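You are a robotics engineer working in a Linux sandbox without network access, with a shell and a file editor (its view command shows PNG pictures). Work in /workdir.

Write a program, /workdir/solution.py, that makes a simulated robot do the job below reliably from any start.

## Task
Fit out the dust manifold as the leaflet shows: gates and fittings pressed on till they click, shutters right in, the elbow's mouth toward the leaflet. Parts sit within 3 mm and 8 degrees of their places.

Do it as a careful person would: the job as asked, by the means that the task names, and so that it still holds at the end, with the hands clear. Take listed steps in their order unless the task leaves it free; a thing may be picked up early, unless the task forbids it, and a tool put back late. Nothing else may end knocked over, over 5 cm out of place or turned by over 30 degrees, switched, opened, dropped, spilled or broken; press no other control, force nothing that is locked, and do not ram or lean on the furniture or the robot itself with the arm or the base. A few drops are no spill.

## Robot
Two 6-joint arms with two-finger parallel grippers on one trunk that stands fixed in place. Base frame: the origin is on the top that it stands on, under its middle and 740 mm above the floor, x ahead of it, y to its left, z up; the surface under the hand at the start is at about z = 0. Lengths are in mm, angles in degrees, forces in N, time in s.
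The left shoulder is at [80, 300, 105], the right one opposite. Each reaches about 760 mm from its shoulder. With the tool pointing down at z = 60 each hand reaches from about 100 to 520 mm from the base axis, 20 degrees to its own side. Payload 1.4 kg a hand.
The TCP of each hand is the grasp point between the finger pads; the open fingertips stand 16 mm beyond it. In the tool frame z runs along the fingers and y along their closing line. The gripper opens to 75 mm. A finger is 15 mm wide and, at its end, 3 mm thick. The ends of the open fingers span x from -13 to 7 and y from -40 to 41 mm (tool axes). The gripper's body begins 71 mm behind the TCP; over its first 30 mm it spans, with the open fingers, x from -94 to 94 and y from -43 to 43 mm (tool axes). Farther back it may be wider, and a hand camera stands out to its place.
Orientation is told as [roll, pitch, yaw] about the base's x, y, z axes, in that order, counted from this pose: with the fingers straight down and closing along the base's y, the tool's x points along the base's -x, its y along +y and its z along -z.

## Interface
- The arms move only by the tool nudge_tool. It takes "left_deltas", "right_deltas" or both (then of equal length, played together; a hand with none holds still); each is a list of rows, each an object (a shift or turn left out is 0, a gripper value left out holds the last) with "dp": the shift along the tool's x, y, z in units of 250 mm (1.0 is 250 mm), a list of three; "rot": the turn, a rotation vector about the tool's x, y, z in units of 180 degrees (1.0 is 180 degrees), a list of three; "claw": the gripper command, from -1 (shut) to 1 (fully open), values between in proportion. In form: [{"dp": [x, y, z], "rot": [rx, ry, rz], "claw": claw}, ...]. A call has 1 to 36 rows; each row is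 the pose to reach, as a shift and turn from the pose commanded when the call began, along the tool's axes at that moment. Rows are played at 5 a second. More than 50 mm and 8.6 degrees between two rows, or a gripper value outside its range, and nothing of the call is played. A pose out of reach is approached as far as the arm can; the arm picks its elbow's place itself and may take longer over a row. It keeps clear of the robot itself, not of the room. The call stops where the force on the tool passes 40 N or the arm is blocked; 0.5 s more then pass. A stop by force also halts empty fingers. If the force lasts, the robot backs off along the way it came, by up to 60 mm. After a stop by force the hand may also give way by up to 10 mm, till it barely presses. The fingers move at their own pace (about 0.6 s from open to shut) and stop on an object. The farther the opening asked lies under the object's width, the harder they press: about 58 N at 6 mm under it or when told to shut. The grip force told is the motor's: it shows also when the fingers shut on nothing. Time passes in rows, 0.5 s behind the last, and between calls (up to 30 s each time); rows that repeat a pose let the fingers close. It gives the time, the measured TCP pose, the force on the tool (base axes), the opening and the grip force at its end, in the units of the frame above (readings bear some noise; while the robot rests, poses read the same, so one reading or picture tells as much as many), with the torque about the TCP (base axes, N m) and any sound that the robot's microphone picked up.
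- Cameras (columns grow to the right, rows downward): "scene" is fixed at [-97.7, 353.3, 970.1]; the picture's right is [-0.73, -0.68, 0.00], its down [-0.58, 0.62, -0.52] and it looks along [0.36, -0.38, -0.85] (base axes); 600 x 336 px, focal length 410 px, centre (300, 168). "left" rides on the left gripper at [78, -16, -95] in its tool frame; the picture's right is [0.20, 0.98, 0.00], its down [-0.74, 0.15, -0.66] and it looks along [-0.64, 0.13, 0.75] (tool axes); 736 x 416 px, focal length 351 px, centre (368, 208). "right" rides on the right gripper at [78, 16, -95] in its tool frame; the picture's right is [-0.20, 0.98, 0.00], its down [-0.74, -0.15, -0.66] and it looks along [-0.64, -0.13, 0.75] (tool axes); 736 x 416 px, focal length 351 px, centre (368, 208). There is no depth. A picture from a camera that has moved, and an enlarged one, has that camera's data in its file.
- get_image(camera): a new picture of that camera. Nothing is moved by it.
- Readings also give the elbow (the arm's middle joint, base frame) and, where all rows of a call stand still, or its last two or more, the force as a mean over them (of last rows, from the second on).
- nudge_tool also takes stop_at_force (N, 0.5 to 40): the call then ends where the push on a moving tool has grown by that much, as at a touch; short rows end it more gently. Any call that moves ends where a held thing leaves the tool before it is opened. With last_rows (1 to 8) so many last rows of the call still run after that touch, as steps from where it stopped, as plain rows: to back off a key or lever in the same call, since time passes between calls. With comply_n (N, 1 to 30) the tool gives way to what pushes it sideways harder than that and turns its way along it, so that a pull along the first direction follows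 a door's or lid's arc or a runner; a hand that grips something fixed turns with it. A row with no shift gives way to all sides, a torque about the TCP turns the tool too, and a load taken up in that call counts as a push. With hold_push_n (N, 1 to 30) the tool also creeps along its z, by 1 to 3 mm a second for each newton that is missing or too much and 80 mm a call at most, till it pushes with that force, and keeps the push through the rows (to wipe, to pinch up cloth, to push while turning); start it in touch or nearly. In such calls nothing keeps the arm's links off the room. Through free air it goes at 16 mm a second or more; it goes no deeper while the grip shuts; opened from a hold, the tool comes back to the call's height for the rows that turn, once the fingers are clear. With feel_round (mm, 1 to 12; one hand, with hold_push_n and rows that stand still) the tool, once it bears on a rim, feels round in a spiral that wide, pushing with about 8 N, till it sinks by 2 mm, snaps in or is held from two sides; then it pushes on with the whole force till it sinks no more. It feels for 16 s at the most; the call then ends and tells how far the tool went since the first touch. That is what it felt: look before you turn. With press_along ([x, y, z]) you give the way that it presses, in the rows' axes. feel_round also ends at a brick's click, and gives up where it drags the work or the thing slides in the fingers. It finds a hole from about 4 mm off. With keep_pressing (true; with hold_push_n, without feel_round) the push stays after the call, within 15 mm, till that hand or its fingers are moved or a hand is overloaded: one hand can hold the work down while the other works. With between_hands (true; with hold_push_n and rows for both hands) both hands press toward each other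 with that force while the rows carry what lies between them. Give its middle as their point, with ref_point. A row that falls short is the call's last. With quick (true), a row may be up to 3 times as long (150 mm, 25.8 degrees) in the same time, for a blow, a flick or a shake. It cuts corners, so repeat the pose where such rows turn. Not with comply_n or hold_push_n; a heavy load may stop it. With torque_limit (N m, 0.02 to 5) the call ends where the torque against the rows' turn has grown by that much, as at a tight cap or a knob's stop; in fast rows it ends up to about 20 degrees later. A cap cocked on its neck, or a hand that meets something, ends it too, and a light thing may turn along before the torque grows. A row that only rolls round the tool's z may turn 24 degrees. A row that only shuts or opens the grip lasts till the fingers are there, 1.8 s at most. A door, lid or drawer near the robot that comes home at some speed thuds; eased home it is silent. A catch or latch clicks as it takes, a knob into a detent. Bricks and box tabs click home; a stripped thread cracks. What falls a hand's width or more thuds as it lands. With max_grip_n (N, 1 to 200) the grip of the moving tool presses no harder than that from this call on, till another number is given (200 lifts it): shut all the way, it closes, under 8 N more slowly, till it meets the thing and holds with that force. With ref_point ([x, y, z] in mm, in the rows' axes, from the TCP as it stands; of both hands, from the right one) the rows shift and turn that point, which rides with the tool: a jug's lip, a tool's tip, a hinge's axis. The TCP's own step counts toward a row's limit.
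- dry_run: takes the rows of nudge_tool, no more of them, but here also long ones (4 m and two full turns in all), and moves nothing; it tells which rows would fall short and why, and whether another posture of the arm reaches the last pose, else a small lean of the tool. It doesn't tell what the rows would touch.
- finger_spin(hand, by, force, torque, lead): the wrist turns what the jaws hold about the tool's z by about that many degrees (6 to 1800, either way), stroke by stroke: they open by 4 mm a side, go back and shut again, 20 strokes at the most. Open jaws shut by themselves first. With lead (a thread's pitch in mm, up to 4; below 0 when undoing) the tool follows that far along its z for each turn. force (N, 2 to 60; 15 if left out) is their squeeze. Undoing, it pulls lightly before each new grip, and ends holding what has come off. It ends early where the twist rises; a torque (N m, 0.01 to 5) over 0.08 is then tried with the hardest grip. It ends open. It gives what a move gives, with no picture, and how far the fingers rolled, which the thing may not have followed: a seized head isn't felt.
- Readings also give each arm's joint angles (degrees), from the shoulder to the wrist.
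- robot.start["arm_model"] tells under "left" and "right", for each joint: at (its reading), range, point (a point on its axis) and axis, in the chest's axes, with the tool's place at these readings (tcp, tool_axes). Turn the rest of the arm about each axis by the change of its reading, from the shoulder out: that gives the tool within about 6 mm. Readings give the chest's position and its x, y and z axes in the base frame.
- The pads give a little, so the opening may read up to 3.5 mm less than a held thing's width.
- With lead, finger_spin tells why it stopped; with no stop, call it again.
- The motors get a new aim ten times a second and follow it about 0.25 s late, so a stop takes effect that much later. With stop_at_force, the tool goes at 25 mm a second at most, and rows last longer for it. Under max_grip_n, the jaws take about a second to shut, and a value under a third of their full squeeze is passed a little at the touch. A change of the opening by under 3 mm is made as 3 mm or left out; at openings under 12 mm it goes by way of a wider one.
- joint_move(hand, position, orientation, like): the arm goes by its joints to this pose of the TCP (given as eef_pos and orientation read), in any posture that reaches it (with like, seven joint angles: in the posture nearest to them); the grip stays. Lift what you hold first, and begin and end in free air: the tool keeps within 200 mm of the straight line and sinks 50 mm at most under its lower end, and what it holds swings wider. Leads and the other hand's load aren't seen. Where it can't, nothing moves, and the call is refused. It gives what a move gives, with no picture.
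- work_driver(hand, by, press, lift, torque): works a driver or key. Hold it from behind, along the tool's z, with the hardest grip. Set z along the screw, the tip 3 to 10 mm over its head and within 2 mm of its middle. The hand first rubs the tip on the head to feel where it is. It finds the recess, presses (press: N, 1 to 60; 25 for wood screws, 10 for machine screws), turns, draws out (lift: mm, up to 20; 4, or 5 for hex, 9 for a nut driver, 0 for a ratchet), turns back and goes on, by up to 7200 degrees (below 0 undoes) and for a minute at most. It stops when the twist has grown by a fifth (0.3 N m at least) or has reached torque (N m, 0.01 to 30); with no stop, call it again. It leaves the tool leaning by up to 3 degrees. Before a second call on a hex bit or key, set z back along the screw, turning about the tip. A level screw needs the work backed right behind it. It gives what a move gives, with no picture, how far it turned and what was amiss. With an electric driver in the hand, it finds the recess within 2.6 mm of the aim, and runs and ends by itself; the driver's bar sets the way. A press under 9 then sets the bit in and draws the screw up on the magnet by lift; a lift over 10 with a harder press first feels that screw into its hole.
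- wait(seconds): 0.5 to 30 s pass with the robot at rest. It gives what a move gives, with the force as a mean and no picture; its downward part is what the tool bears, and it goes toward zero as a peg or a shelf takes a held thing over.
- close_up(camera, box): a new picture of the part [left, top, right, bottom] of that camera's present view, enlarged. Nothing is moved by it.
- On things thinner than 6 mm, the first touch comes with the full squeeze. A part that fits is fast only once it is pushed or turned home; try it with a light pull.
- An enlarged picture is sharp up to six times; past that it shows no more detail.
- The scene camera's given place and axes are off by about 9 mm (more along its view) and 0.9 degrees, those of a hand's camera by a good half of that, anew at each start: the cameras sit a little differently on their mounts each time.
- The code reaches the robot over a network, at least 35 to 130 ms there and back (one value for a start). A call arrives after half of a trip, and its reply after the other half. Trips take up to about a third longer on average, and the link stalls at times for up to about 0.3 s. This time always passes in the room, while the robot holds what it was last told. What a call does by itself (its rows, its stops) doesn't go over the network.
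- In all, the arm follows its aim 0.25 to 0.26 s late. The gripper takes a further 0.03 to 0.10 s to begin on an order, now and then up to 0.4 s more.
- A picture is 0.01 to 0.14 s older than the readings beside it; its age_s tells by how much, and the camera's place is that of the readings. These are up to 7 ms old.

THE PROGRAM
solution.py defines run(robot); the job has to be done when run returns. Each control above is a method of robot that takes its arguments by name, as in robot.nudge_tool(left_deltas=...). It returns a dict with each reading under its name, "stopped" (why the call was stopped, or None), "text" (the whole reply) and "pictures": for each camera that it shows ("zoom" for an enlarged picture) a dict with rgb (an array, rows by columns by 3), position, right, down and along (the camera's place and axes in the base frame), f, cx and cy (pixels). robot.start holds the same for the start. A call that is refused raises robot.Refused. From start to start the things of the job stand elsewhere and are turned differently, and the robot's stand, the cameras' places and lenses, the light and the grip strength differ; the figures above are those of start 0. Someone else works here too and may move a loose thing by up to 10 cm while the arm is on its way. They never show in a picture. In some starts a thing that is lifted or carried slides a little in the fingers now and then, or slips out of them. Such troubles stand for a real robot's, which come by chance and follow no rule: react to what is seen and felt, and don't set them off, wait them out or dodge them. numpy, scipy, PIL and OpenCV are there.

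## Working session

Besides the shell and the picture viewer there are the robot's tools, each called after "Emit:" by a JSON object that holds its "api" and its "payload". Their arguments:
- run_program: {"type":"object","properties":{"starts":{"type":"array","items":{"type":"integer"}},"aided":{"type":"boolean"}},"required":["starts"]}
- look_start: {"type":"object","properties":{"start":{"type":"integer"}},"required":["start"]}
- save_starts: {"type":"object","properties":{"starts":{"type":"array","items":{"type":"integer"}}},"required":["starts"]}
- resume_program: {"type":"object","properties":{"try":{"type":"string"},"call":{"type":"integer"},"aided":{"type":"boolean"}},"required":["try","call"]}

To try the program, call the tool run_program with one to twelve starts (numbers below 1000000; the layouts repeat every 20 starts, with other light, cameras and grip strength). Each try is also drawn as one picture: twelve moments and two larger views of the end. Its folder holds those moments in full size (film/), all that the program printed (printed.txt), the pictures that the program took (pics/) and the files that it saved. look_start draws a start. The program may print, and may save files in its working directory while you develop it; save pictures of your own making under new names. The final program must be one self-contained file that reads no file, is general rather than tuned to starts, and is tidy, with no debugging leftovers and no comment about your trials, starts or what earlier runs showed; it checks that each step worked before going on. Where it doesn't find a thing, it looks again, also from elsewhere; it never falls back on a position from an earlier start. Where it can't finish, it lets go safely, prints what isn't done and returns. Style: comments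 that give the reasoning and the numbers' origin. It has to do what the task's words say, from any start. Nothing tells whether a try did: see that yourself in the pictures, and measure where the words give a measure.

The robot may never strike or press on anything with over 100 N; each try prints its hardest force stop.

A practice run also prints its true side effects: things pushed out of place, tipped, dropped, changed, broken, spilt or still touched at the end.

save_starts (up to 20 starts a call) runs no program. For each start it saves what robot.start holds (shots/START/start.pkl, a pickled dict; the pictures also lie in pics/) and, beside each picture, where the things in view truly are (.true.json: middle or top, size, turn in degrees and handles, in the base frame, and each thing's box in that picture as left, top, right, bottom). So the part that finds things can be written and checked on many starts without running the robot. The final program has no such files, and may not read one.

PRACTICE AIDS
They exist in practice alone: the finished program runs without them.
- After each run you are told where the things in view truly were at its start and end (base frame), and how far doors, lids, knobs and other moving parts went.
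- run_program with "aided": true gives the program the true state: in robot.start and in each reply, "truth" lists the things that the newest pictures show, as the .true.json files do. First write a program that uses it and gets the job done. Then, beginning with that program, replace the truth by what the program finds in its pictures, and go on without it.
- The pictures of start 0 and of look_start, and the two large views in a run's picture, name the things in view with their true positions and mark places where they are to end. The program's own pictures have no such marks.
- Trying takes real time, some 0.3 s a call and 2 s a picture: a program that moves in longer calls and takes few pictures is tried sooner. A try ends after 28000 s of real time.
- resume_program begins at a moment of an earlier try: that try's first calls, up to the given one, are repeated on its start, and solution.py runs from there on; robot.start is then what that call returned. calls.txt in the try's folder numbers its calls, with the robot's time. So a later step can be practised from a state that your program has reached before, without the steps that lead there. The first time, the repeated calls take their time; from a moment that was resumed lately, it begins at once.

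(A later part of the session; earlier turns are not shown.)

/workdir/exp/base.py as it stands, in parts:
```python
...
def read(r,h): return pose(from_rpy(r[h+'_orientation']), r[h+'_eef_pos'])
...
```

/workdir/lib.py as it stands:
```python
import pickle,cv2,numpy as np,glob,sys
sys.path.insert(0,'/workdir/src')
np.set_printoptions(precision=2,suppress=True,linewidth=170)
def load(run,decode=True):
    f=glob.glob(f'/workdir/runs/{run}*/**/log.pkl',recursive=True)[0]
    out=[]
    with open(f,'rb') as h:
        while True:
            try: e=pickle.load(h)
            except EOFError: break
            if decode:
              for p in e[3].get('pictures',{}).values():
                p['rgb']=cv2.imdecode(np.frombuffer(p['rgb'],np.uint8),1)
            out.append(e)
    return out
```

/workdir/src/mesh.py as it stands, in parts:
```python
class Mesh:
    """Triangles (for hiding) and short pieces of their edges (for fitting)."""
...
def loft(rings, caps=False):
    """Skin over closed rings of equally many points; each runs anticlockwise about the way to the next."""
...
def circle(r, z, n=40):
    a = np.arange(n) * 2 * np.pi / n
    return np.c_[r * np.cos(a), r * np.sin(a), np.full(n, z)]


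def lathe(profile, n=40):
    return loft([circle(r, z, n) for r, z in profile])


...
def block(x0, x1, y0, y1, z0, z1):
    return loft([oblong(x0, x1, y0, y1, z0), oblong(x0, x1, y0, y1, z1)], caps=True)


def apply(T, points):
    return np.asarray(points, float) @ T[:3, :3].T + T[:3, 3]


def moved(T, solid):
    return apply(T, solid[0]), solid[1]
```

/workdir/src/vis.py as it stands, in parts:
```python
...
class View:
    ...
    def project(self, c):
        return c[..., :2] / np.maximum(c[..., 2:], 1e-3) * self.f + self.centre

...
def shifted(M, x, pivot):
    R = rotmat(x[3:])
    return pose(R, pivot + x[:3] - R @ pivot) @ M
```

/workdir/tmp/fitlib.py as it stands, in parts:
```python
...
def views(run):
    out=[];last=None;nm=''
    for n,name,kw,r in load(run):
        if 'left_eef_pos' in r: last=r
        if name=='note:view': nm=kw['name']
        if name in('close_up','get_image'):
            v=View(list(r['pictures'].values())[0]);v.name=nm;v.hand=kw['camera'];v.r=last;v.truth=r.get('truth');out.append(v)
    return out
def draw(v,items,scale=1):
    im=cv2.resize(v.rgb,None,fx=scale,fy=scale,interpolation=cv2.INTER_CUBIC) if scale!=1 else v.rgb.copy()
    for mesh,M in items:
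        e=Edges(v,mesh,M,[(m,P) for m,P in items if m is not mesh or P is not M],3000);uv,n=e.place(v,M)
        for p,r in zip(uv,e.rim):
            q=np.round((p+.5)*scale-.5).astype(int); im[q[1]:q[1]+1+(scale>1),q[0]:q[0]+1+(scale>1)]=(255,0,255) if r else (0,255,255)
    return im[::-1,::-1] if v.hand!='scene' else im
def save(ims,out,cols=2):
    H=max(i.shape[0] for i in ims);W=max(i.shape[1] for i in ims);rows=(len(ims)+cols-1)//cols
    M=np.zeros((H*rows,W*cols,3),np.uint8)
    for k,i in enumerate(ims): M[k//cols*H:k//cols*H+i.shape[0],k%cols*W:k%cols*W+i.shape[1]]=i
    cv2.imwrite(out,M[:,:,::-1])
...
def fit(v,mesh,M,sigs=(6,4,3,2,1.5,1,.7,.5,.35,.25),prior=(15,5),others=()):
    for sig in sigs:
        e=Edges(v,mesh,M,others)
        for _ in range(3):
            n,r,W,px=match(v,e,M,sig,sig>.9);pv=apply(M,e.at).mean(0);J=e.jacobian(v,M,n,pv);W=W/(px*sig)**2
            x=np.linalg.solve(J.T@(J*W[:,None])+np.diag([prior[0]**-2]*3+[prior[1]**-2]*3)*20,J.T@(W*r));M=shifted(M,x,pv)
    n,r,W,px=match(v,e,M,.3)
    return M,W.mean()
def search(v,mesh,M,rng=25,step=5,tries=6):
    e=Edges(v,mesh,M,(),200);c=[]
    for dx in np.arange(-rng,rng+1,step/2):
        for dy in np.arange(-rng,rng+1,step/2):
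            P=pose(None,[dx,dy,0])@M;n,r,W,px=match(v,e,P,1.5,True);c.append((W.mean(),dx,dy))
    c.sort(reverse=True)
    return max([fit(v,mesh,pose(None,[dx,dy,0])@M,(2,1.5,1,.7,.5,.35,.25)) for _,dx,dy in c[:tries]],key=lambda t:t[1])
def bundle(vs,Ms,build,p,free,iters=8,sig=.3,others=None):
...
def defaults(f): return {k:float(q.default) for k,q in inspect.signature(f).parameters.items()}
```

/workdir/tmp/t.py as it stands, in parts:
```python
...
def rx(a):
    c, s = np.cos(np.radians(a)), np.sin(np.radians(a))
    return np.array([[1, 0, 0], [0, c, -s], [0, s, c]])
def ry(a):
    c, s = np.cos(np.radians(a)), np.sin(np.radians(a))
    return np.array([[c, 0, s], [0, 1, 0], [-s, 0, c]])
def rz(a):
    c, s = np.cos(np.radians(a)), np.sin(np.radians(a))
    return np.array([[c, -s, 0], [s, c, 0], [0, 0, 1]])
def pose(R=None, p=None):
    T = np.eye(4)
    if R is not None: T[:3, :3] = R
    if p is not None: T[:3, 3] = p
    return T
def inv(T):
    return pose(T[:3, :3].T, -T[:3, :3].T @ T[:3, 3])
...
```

View /workdir/tmp/m.png

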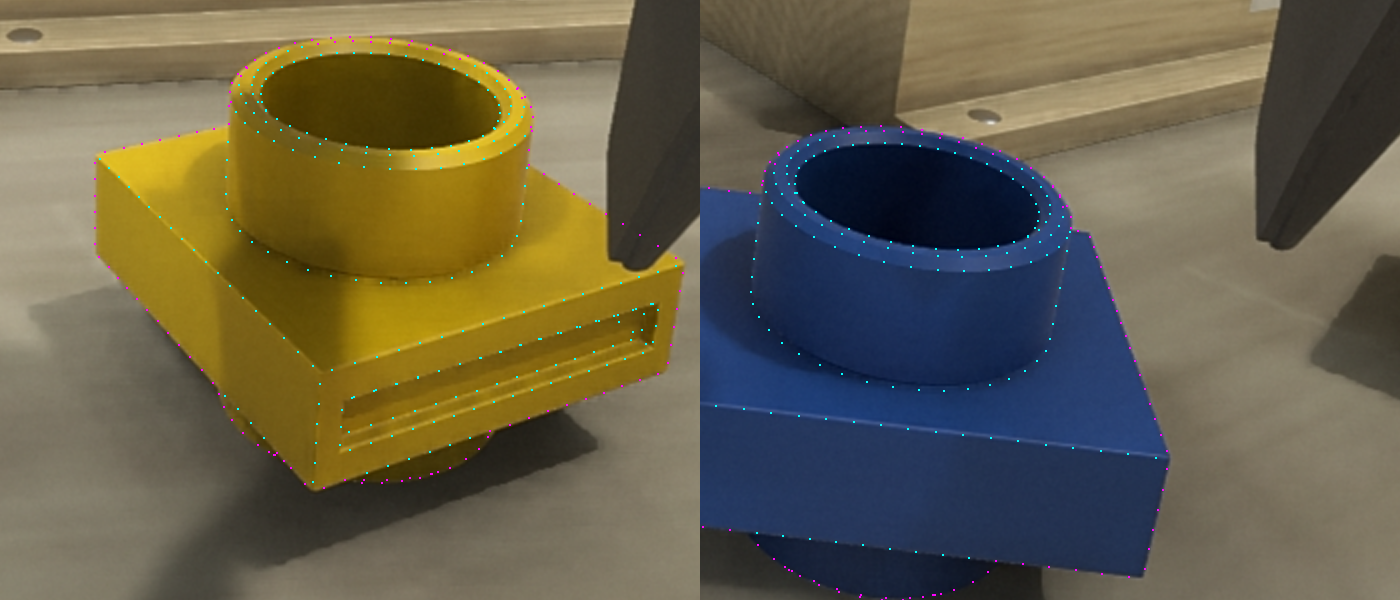

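```bash
cd /workdir; cat > src/shapes0.py <<'EOF'
def rim(ri,ro,z,c,ci=None):
    ci=c if ci is None else ci
    return [(ro,z-c),(ro-c,z),(ri+ci,z),(ri,z-ci)]
def gate_mesh(r=20.05,ri=16,ch=1.2,z0=15.1,z1=31.9,H=49.25,x0=-30,x1=30,w=28,sz=23.3,mh=3.75,mw=24.6,sh=2.4,sw=23.4,sd=1.4):
    def slot(x,hw,hh): return [(x,-hw,sz-hh),(x,hw,sz-hh),(x,hw,sz+hh),(x,-hw,sz+hh)]
    def face(x): return [(x,-w,z0),(x,w,z0),(x,w,z1),(x,-w,z1)]
    body=loft([slot(x0+12,sw,sh),slot(x0+sd,sw,sh),slot(x0,mw,mh),face(x0),face(x1)],caps=True)
    return Mesh(body,lathe([(r,z1)]+rim(ri,r,H,ch)+[(ri,z1)]),lathe([(ri,z0),(ri,ch),(ri+ch,0),(r-ch,0),(r,ch),(r,z0)]))
def shutter_mesh(w=23,L=76,t=4,hx0=1,hx1=11,hw=12,H=20):
    return Mesh(block(0,L,-w,w,0,t),block(hx0,hx1,-hw,hw,t,H))
def manifold_mesh(pitch=85,top=60,rh=15,ro=24.5,ri=20.4,ch=1.2,cho=1.2,hw=38,y0=-172,y1=172,fw=52,fh=8,zi=0.5):
    s=[block(-hw,hw,y0,y1,fh,top),block(-fw,fw,y0,y1,0,fh)]
    for k in range(4):
        s.append(moved(pose(None,[0,(1.5-k)*pitch,top]),lathe([(ro,0)]+rim(ri,ro,rh,cho,ch)+[(ri,zi)])))
    return Mesh(*s)
def socket(r,ri,c,d): return [(0,d),(ri,d),(ri,c),(ri+c,0),(r-c,0),(r,c)]
def cap_mesh(r=24.5,H=24,ch=1.2,c=1.2): return Mesh(lathe(socket(r,20.4,c,18)+[(r,H-ch),(r-ch,H),(0,H)]))
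def cuff_mesh(r=24.5,H=54,h=18,c=1.2,ct=1.2,rr=23,zr=51,rt=21.5,ri=18,ci=.5):
    return Mesh(lathe([(ri,h),(20.4,h)]+socket(r,20.4,c,h)[2:]+[(r,h-c),(r-c,h),(rr,h),(rr,zr),(rt,H),(ri,H),(ri,h)]))
def reducer_mesh(r=24.5,H=62,h=18,c=1.2,c2=.6,rc=23.5,zn=42,rn=14,ri=11,rs=20.4):
    return Mesh(lathe(socket(r,rs,c,h)+[(r,h-c2),(rc,h),(rn,zn),(rn,H),(ri,H),(ri,zn),(0,zn)]))
def elbow_mesh(r=24.5,h=18,c=1.2,c2=1.2,rt=22.5,Rb=26,zm=51.5,xm=43.5,ri=18.5,d=6,cm=1):
    rings=[circle(rt,h,32)]
    for a in np.linspace(0,90,11):
        rings.append(apply(pose(None,[Rb,0,zm-Rb])@pose(ry(a))@pose(None,[-Rb,0,0]),circle(rt,0,32)))
    E=pose(ry(90),[xm,0,zm])
    rings+=[apply(E,circle(a,b,32)) for a,b in rim(ri,rt,0,cm)+[(ri,-d),(0,-d)]]
    return Mesh(lathe(socket(r,20.4,c,h-1)+[(r,h-c2),(r-c2,h),(rt,h)]),loft(rings))
EOF
cat > tmp/f3.py <<'EOF'
exec(open('/workdir/tmp/fitlib.py').read())
V=views('006');out={};ims=[]
def best(v,mesh,Ws,rng=20): 
    return max([search(v,mesh,inv(v.T)@W,rng,tries=3) for W in Ws],key=lambda t:t[1])
def rest(mesh,R,xy,yaw):
    c=(mesh.corners.min(0)+mesh.corners.max(0))/2;R=rz(yaw)@R;p=np.r_[xy,0]-R@c;p[2]=-(mesh.corners@R.T)[:,2].min();return pose(R,p)
jobs={'shutter':(shutter_mesh,lambda m,v:[rest(m,np.eye(3),*( ([237,38],-75+90+5) if v.hand=='left' else ([343,-4],-107+90+5)))]),
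 'elbow':(elbow_mesh,lambda m,v:[rest(m,rx(-97),[449,268],y) for y in (130,140,150)]),
 'cuff':(cuff_mesh,lambda m,v:[rest(m,np.eye(3),[236,386],0)]),
 'reducer':(reducer_mesh,lambda m,v:[rest(m,ry(104),[215,-300],y) for y in (106,115,125,135)]),
 'man':(manifold_mesh,lambda m,v:[pose(rz(y),[470,8,0]) for y in (6,10)])}
for name,(b,init) in jobs.items():
    m=b();vs=[v for v in V if v.name==name];Ms=[]
    for v in vs:
        M,s=best(v,m,init(m,v),25);D=v.T@M;print(name,'%.2f'%s,D[:3,3],Rotation.from_matrix(D[:3,:3]).as_euler('xyz',degrees=True));Ms.append(M)
        ims.append(draw(v,[(m,M)])[:,150:620] if name!='man' else draw(v,[(m,M)])[:,200:670])
    out[name]=Ms
pickle.dump(out,open('tmp/oM.pkl','wb'))
save([cv2.resize(i,None,fx=.8,fy=.8,interpolation=cv2.INTER_AREA) for i in ims],'tmp/m.png',5)
EOF
python3 tmp/f3.py
```

```text
shutter 0.43 [195.92   8.61  14.1 ] [-0.46  0.61 20.2 ]
shutter 0.52 [200.6   18.9   27.65] [-4.49  1.34 22.4 ]
shutter 0.48 [206.    18.63  13.43] [-2.57 -1.26 23.14]
shutter 0.55 [303.08   6.79   1.82] [  2.37   0.31 -11.77]
shutter 0.43 [301.34  11.18   3.43] [  1.16  -2.11 -12.04]
shutter 0.46 [308.34   5.94   3.28] [  2.22  -3.45 -12.79]
elbow 0.39 [484.95 288.2   42.06] [-105.67   -6.96  139.81]
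elbow 0.38 [483.74 290.25  47.48] [-103.94   -7.36  139.29]
elbow 0.43 [487.73 282.55  50.19] [-101.34   -1.81  132.99]
elbow 0.32 [480.02 298.17  42.92] [-102.54   -7.28  139.47]
cuff 0.50 [231.94 401.08  12.74] [ 5.41 -0.92  1.59]
cuff 0.41 [243.65 388.56  23.05] [-1.11 -4.58 -0.17]
cuff 0.36 [250.01 391.43  15.94] [ 2.2  -4.28 -0.28]
reducer 0.44 [ 218.12 -331.85   30.5 ] [-179.08   77.2   -68.72]
reducer 0.46 [ 227.74 -335.31   31.53] [175.52  73.87 -74.26]
reducer 0.34 [ 219.26 -328.9    35.41] [-175.26   70.27  -66.42]
reducer 0.38 [ 217.79 -321.01   32.36] [-179.1    75.02  -67.97]
man 0.18 [479.99 -11.77  21.94] [-1.87 -2.32  5.69]
man 0.17 [477.08   1.2   22.22] [-0.14 -1.13  9.83]
man 0.18 [474.93  15.34  21.58] [-0.11  1.12 10.14]
man 0.18 [486.39  -4.91  21.31] [-1.34 -3.66  8.72]
man 0.17 [481.18   2.21   4.31] [-3.12 -0.52  7.32]
man 0.18 [484.86   5.16  20.98] [ 0.23 -0.03 10.48]
```

View /workdir/tmp/m.png

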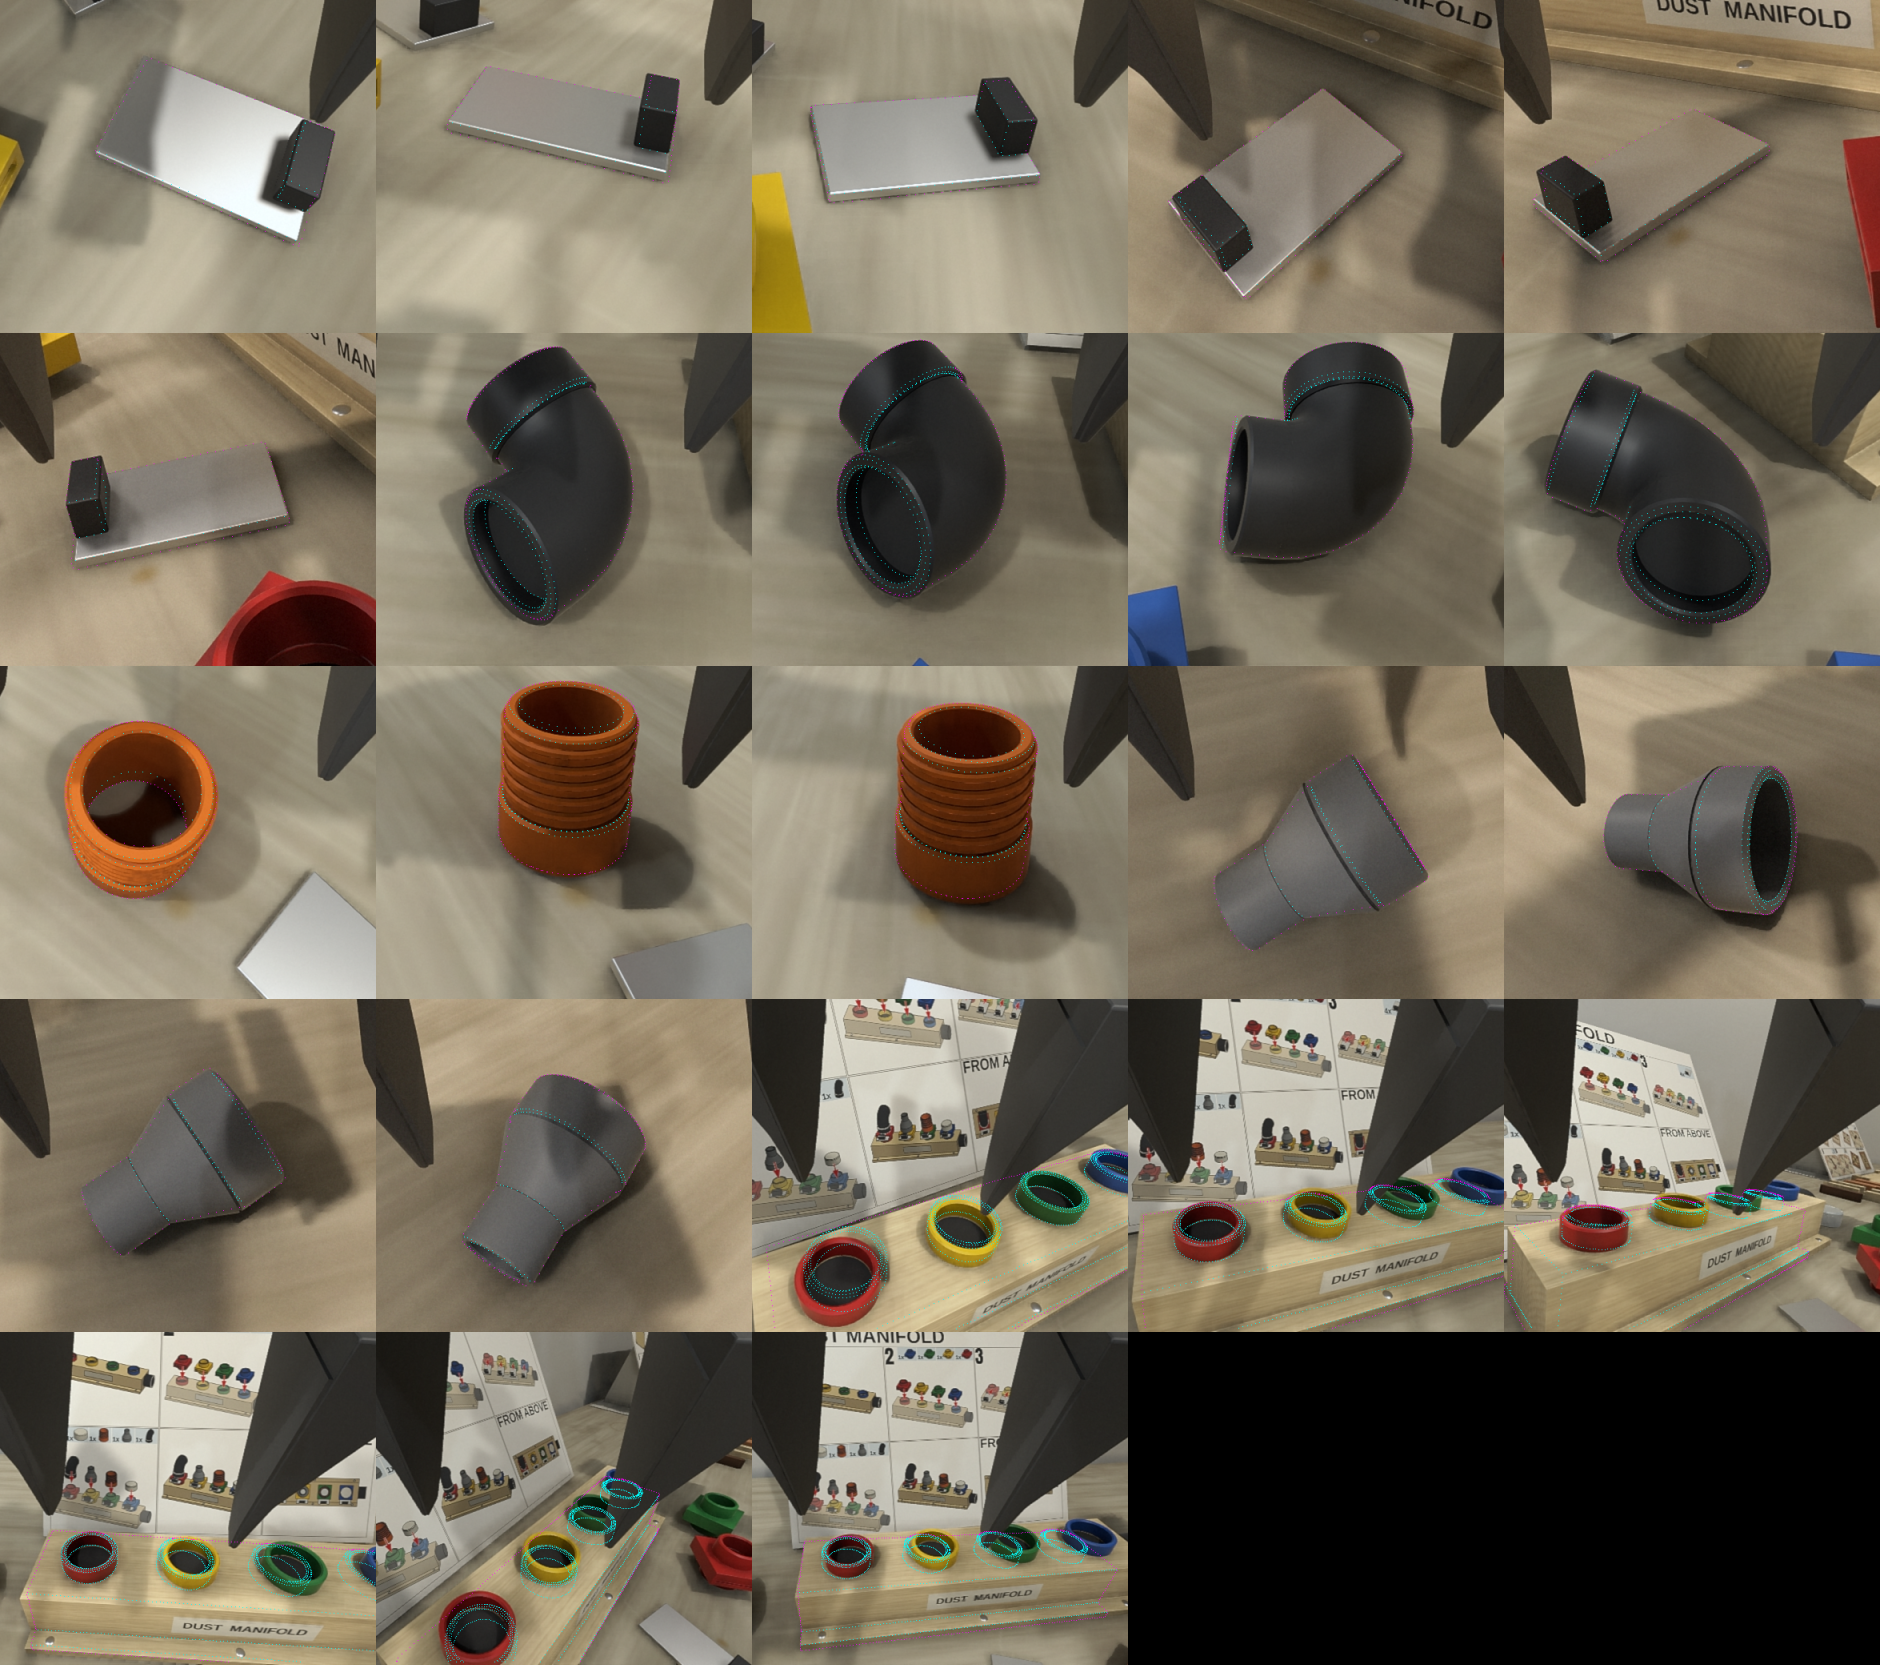

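```bash
cd /workdir; cat > tmp/f4.py <<'EOF'
exec(open('/workdir/tmp/fitlib.py').read())
V=views('006');out=pickle.load(open('tmp/oM.pkl','rb'));ims=[]
jobs={'shutter':(shutter_mesh,{},['w','t','hx0','hx1','hw','H']),
 'elbow':(elbow_mesh,dict(h=19,rt=23),['h','rt','Rb','zm','xm','ri','d','cm','c2']),
 'cuff':(cuff_mesh,{},['h','rr','zr','rt','ri','H']),
 'reducer':(reducer_mesh,dict(h=19),['H','h','c','rc','zn','rn','ri','rs'])}
for name,(b,p0,free) in jobs.items():
    vs=[v for v in V if v.name==name];Ms=out[name];p=defaults(b);p.update(p0)
    for k in range(2):
        m=b(**p)
        for j,v in enumerate(vs): Ms[j]=max([fit(v,m,shifted(Ms[j],np.random.randn(6)*[1,1,2,2,2,2]*(i>0),Ms[j][:3,3]),(2,1.5,1,.7,.5,.35,.25)) for i in range(5)],key=lambda t:t[1])[0]
        p,Ms=bundle(vs,Ms,b,p,free,sig=.4 if k==0 else .2)
    m=b(**p);print(name,[round(fit(v,m,M,(.3,))[1],2) for v,M in zip(vs,Ms)])
    for j in (1,-1):
        c=vs[j].project(apply(Ms[j],m.corners));c=(c.min(0)+c.max(0))/2;c=((vs[j].size-c)*2).astype(int)
        ims.append(draw(vs[j],[(m,Ms[j])],2)[max(0,c[1]-300):c[1]+300,max(0,c[0]-250):c[0]+250])
pickle.dump(out,open('tmp/oM.pkl','wb'))
save(ims,'tmp/m.png',4)
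vs=[v for v in V if v.name=='man']
def rings(pitch=88,rh=15,ro=24.5,ri=20.4,ch=1.2,cho=1.2,zi=.5):
    return Mesh(*[moved(pose(None,[0,(1.5-k)*pitch,60]),lathe([(ro,0)]+rim(ri,ro,rh,cho,ch)+[(ri,zi)])) for k in range(4)])
p=defaults(rings);m=rings()
Ms=[max([search(v,m,inv(v.T)@pose(rz(y),[482,3,20]),15,tries=4) for y in (7,10)],key=lambda t:t[1])[0] for v in vs]
for k in range(2):
    p,Ms=bundle(vs,Ms,rings,p,['pitch','rh','ri','ch','cho','zi'],sig=.5 if k==0 else .3)
    m=rings(**p);Ms=[max([fit(v,m,shifted(M,np.random.randn(6)*[2,2,3,1,1,1]*(i>0),M[:3,3]),(3,2,1.5,1,.7,.5,.35,.25)) for i in range(5)],key=lambda t:t[1])[0] for v,M in zip(vs,Ms)]
for v,M in zip(vs,Ms): D=v.T@M;print(fit(v,m,M,(.3,))[1],D[:3,3],Rotation.from_matrix(D[:3,:3]).as_euler('xyz',degrees=True))
pickle.dump(Ms,open('tmp/mM.pkl','wb'))
save([draw(vs[j],[(manifold_mesh(**p),Ms[j])],2)[300:] for j in (1,5)],'tmp/m2.png',1)
EOF
time python3 tmp/f4.py
```

```text
w=22.96(0.10) t=3.85(0.09) hx0=-0.32(0.08) hx1=11.19(0.08) hw=12.69(0.09) H=19.89(0.14)
w=23.07(0.05) t=3.99(0.05) hx0=-0.44(0.05) hx1=11.38(0.05) hw=12.74(0.05) H=20.08(0.08)
shutter [np.float64(0.55), np.float64(0.63), np.float64(0.55), np.float64(0.68), np.float64(0.55), np.float64(0.59)]
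h=19.53(0.08) rt=22.71(0.05) Rb=30.47(0.22) zm=52.55(0.14) xm=43.86(0.11) ri=18.08(0.06) d=7.51(0.08) cm=0.81(0.04) c2=0.49(0.05)
h=18.82(0.04) rt=22.49(0.03) Rb=30.65(0.12) zm=52.02(0.08) xm=44.12(0.06) ri=17.92(0.03) d=7.51(0.04) cm=0.83(0.02) c2=-0.00(0.02)
elbow [np.float64(0.58), np.float64(0.59), np.float64(0.64), np.float64(0.62)]
h=20.12(0.12) rr=23.27(0.04) zr=51.54(0.19) rt=22.08(0.06) ri=17.88(0.06) H=53.49(0.17)
h=20.12(0.07) rr=23.26(0.02) zr=51.53(0.10) rt=22.08(0.03) ri=17.89(0.03) H=53.46(0.09)
cuff [np.float64(0.55), np.float64(0.68), np.float64(0.66)]
H=62.09(0.18) h=20.43(0.09) c=1.70(0.05) rc=24.66(0.11) zn=42.40(0.14) rn=13.98(0.07) ri=12.70(0.47) rs=20.45(0.11)
H=62.16(0.10) h=20.32(0.05) c=1.70(0.03) rc=24.98(0.05) zn=42.48(0.08) rn=14.06(0.04) ri=13.36(0.30) rs=20.42(0.06)
reducer [np.float64(0.55), np.float64(0.61), np.float64(0.47), np.float64(0.51)]
pitch=88.61(0.08) rh=15.89(0.06) ri=19.78(0.03) ch=2.10(0.03) cho=2.43(0.03) zi=1.01(0.09)
pitch=88.70(0.05) rh=16.01(0.04) ri=19.82(0.02) ch=2.22(0.02) cho=2.56(0.02) zi=1.18(0.05)
0.4736572573954689 [480.55 -11.52  20.97] [-2.39 -3.67  7.5 ]
0.2382677567434204 [484.43  -1.43  22.4 ] [ 0.61 -2.34 13.37]
0.18608186246365058 [480.56   6.46  11.99] [0.27 0.77 5.99]
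0.5313697352467402 [484.07 -13.35  27.53] [-3.32 -4.23  7.73]
0.35859938622697207 [484.18   2.67  19.66] [-1.54 -3.04  7.62]
0.2610375926853388 [489.26  -4.33  29.37] [-0.84 -4.09 12.02]
real	0m45.053s
user	1m8.791s
sys	0m1.413s
```

View /workdir/tmp/m.png

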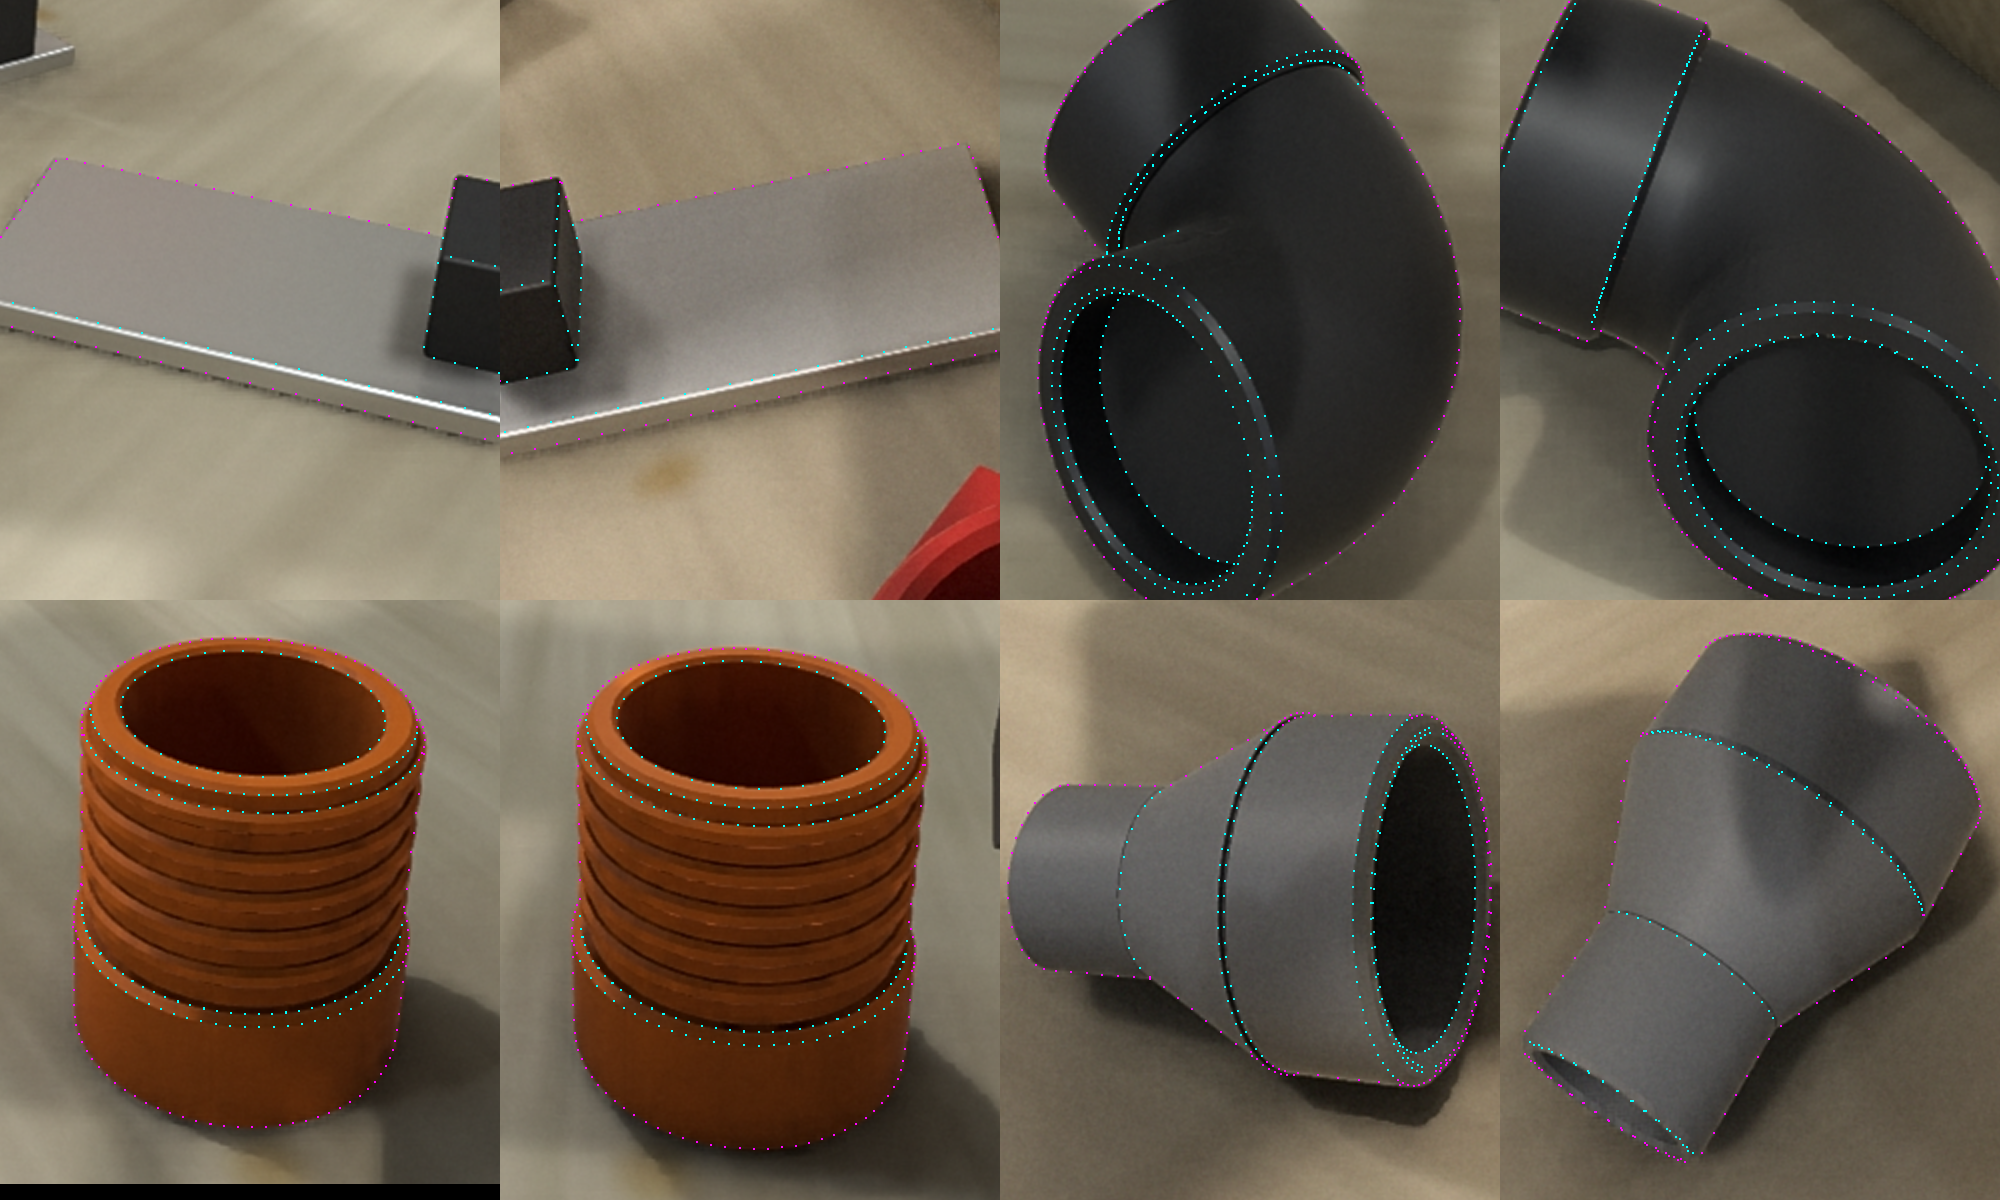

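View /workdir/tmp/m2.png

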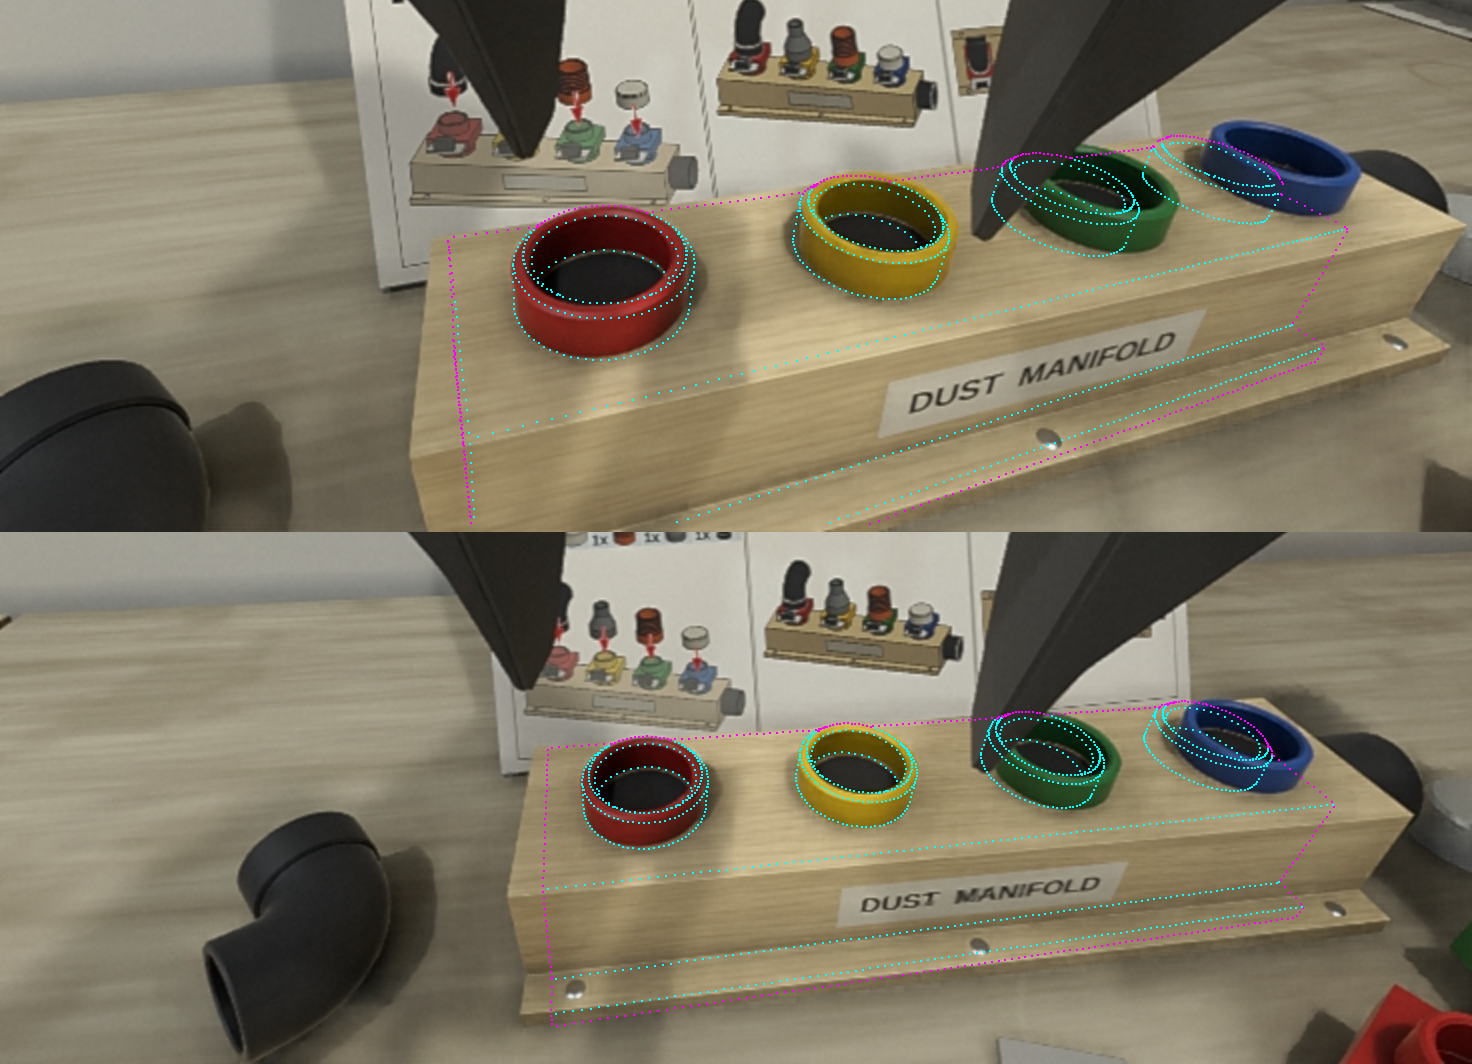

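```bash
cd /workdir; cat > tmp/f5.py <<'EOF'
exec(open('/workdir/tmp/fitlib.py').read())
from scipy.optimize import least_squares
HUE={'red':0,'yellow':48,'green':125,'blue':218}
def blobs(v,c):
    hsv=cv2.cvtColor(v.smooth/255,cv2.COLOR_RGB2HSV);d=np.abs((hsv[...,0]-HUE[c]+180)%360-180)
    m=((d<{'red':10,'yellow':8}.get(c,25))&(hsv[...,1]>{'yellow':.7}.get(c,.5))&(hsv[...,2]>.1)).astype(np.uint8)
    n,l,st,ce=cv2.connectedComponentsWithStats(m);return [np.array([s[0]+s[2]/2,s[1]+s[3]/2]) for s in st[1:] if s[4]>300]
def maninit(v,W):
    M=inv(v.T)@W;P=np.array([[0,(1.5-k)*88,68] for k in range(4)]);uv=v.project(apply(M,P));obs=[]
    for k,c in enumerate(HUE):
        b=blobs(v,c)
        if b:
            q=min(b,key=lambda q:np.linalg.norm(q-uv[k]))
            if np.linalg.norm(q-uv[k])<70: obs.append((k,q))
    def res(x):
        uv=v.project(apply(shifted(M,x,np.array([0,0,120.])),P));return np.r_[np.concatenate([(uv[k]-q)/2 for k,q in obs]),x[:3]/10,x[3:]/4]
    return shifted(M,least_squares(res,np.zeros(6),loss='soft_l1').x,np.array([0,0,120.]))
if __name__=='__main__':
  V=views('006');vs=[v for v in V if v.name=='man']
  def rings(pitch=88,rh=16,ro=24.5,ri=20.4,ch=1.2,cho=1.2,zi=1):
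    return Mesh(*[moved(pose(None,[0,(1.5-k)*pitch,60]),lathe([(ro,0)]+rim(ri,ro,rh,cho,ch)+[(ri,zi)])) for k in range(4)])
  p=defaults(rings);m=rings()
  Ms=[maninit(v,pose(rz(2),[478,8,0])) for v in vs]
  for k in range(2):
    m=rings(**p);Ms=[max([fit(v,m,shifted(M,np.random.randn(6)*[1,1,3,1,1,1]*(i>0),M[:3,3]),(3,2,1.5,1,.7,.5,.35,.25)) for i in range(5)],key=lambda t:t[1])[0] for v,M in zip(vs,Ms)]
    p,Ms=bundle(vs,Ms,rings,p,['pitch','rh','ri','zi'],sig=.5 if k==0 else .3)
  q=defaults(manifold_mesh);q.update(p);q.update(hw=40,y0=-180,y1=180,fw=54)
  for sig in (1.5,.8,.4):
    q2,_=bundle(vs,list(Ms),manifold_mesh,q,['hw','y0','y1','fw','fh','top'],sig=sig);q=q2
  m=manifold_mesh(**q);Ms=[fit(v,m,M@pose(None,[0,0,60-q['top']]),(1,.7,.5,.3))[0] for v,M in zip(vs,Ms)]
  q,Ms=bundle(vs,Ms,manifold_mesh,q,['pitch','rh','hw','y0','y1','fw','fh','top'],sig=.3);m=manifold_mesh(**q)
  for v,M in zip(vs,Ms): D=v.T@M;print(fit(v,m,M,(.3,))[1],D[:3,3],Rotation.from_matrix(D[:3,:3]).as_euler('xyz',degrees=True))
  pickle.dump(Ms,open('tmp/mM.pkl','wb'))
  save([draw(vs[j],[(m,Ms[j])],2)[300:] for j in (1,5)],'tmp/m2.png',1)
EOF
time python3 tmp/f5.py
```

```text
pitch=88.88(0.07) rh=15.00(0.04) ri=19.73(0.02) zi=-0.85(0.08)
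pitch=88.85(0.04) rh=14.93(0.03) ri=19.67(0.01) zi=-1.02(0.04)
hw=41.54(0.08) y0=-180.11(0.39) y1=182.24(0.19) fw=57.65(0.12) fh=0.25(0.22) top=45.78(0.28)
hw=39.92(0.07) y0=-183.28(0.37) y1=185.01(0.17) fw=57.13(0.10) fh=0.71(0.26) top=45.68(0.29)
hw=40.32(0.04) y0=-182.59(0.24) y1=185.68(0.09) fw=57.00(0.06) fh=3.23(0.18) top=45.14(0.20)
pitch=88.80(0.04) rh=15.04(0.03) hw=40.55(0.03) y0=-181.79(0.15) y1=186.03(0.13) fw=57.60(0.05) fh=4.36(0.09) top=46.71(0.10)
0.4216083192084145 [480.17 -11.42  33.81] [-2.51 -3.93  7.49]
0.3861894316856213 [477.79  -7.55  42.29] [-4.03 -3.19  7.61]
0.33170708799235027 [473.72   6.93  41.85] [-3.92 -0.8   7.03]
0.39856567328485587 [483.12 -12.87  40.36] [-3.39 -4.14  7.69]
0.3568426970022896 [483.36   2.8   32.82] [-1.64 -2.97  7.68]
0.3649412723997576 [482.72  -7.84  46.51] [-4.09 -3.52  7.7 ]
real	0m39.233s
user	0m55.558s
sys	0m4.870s
```

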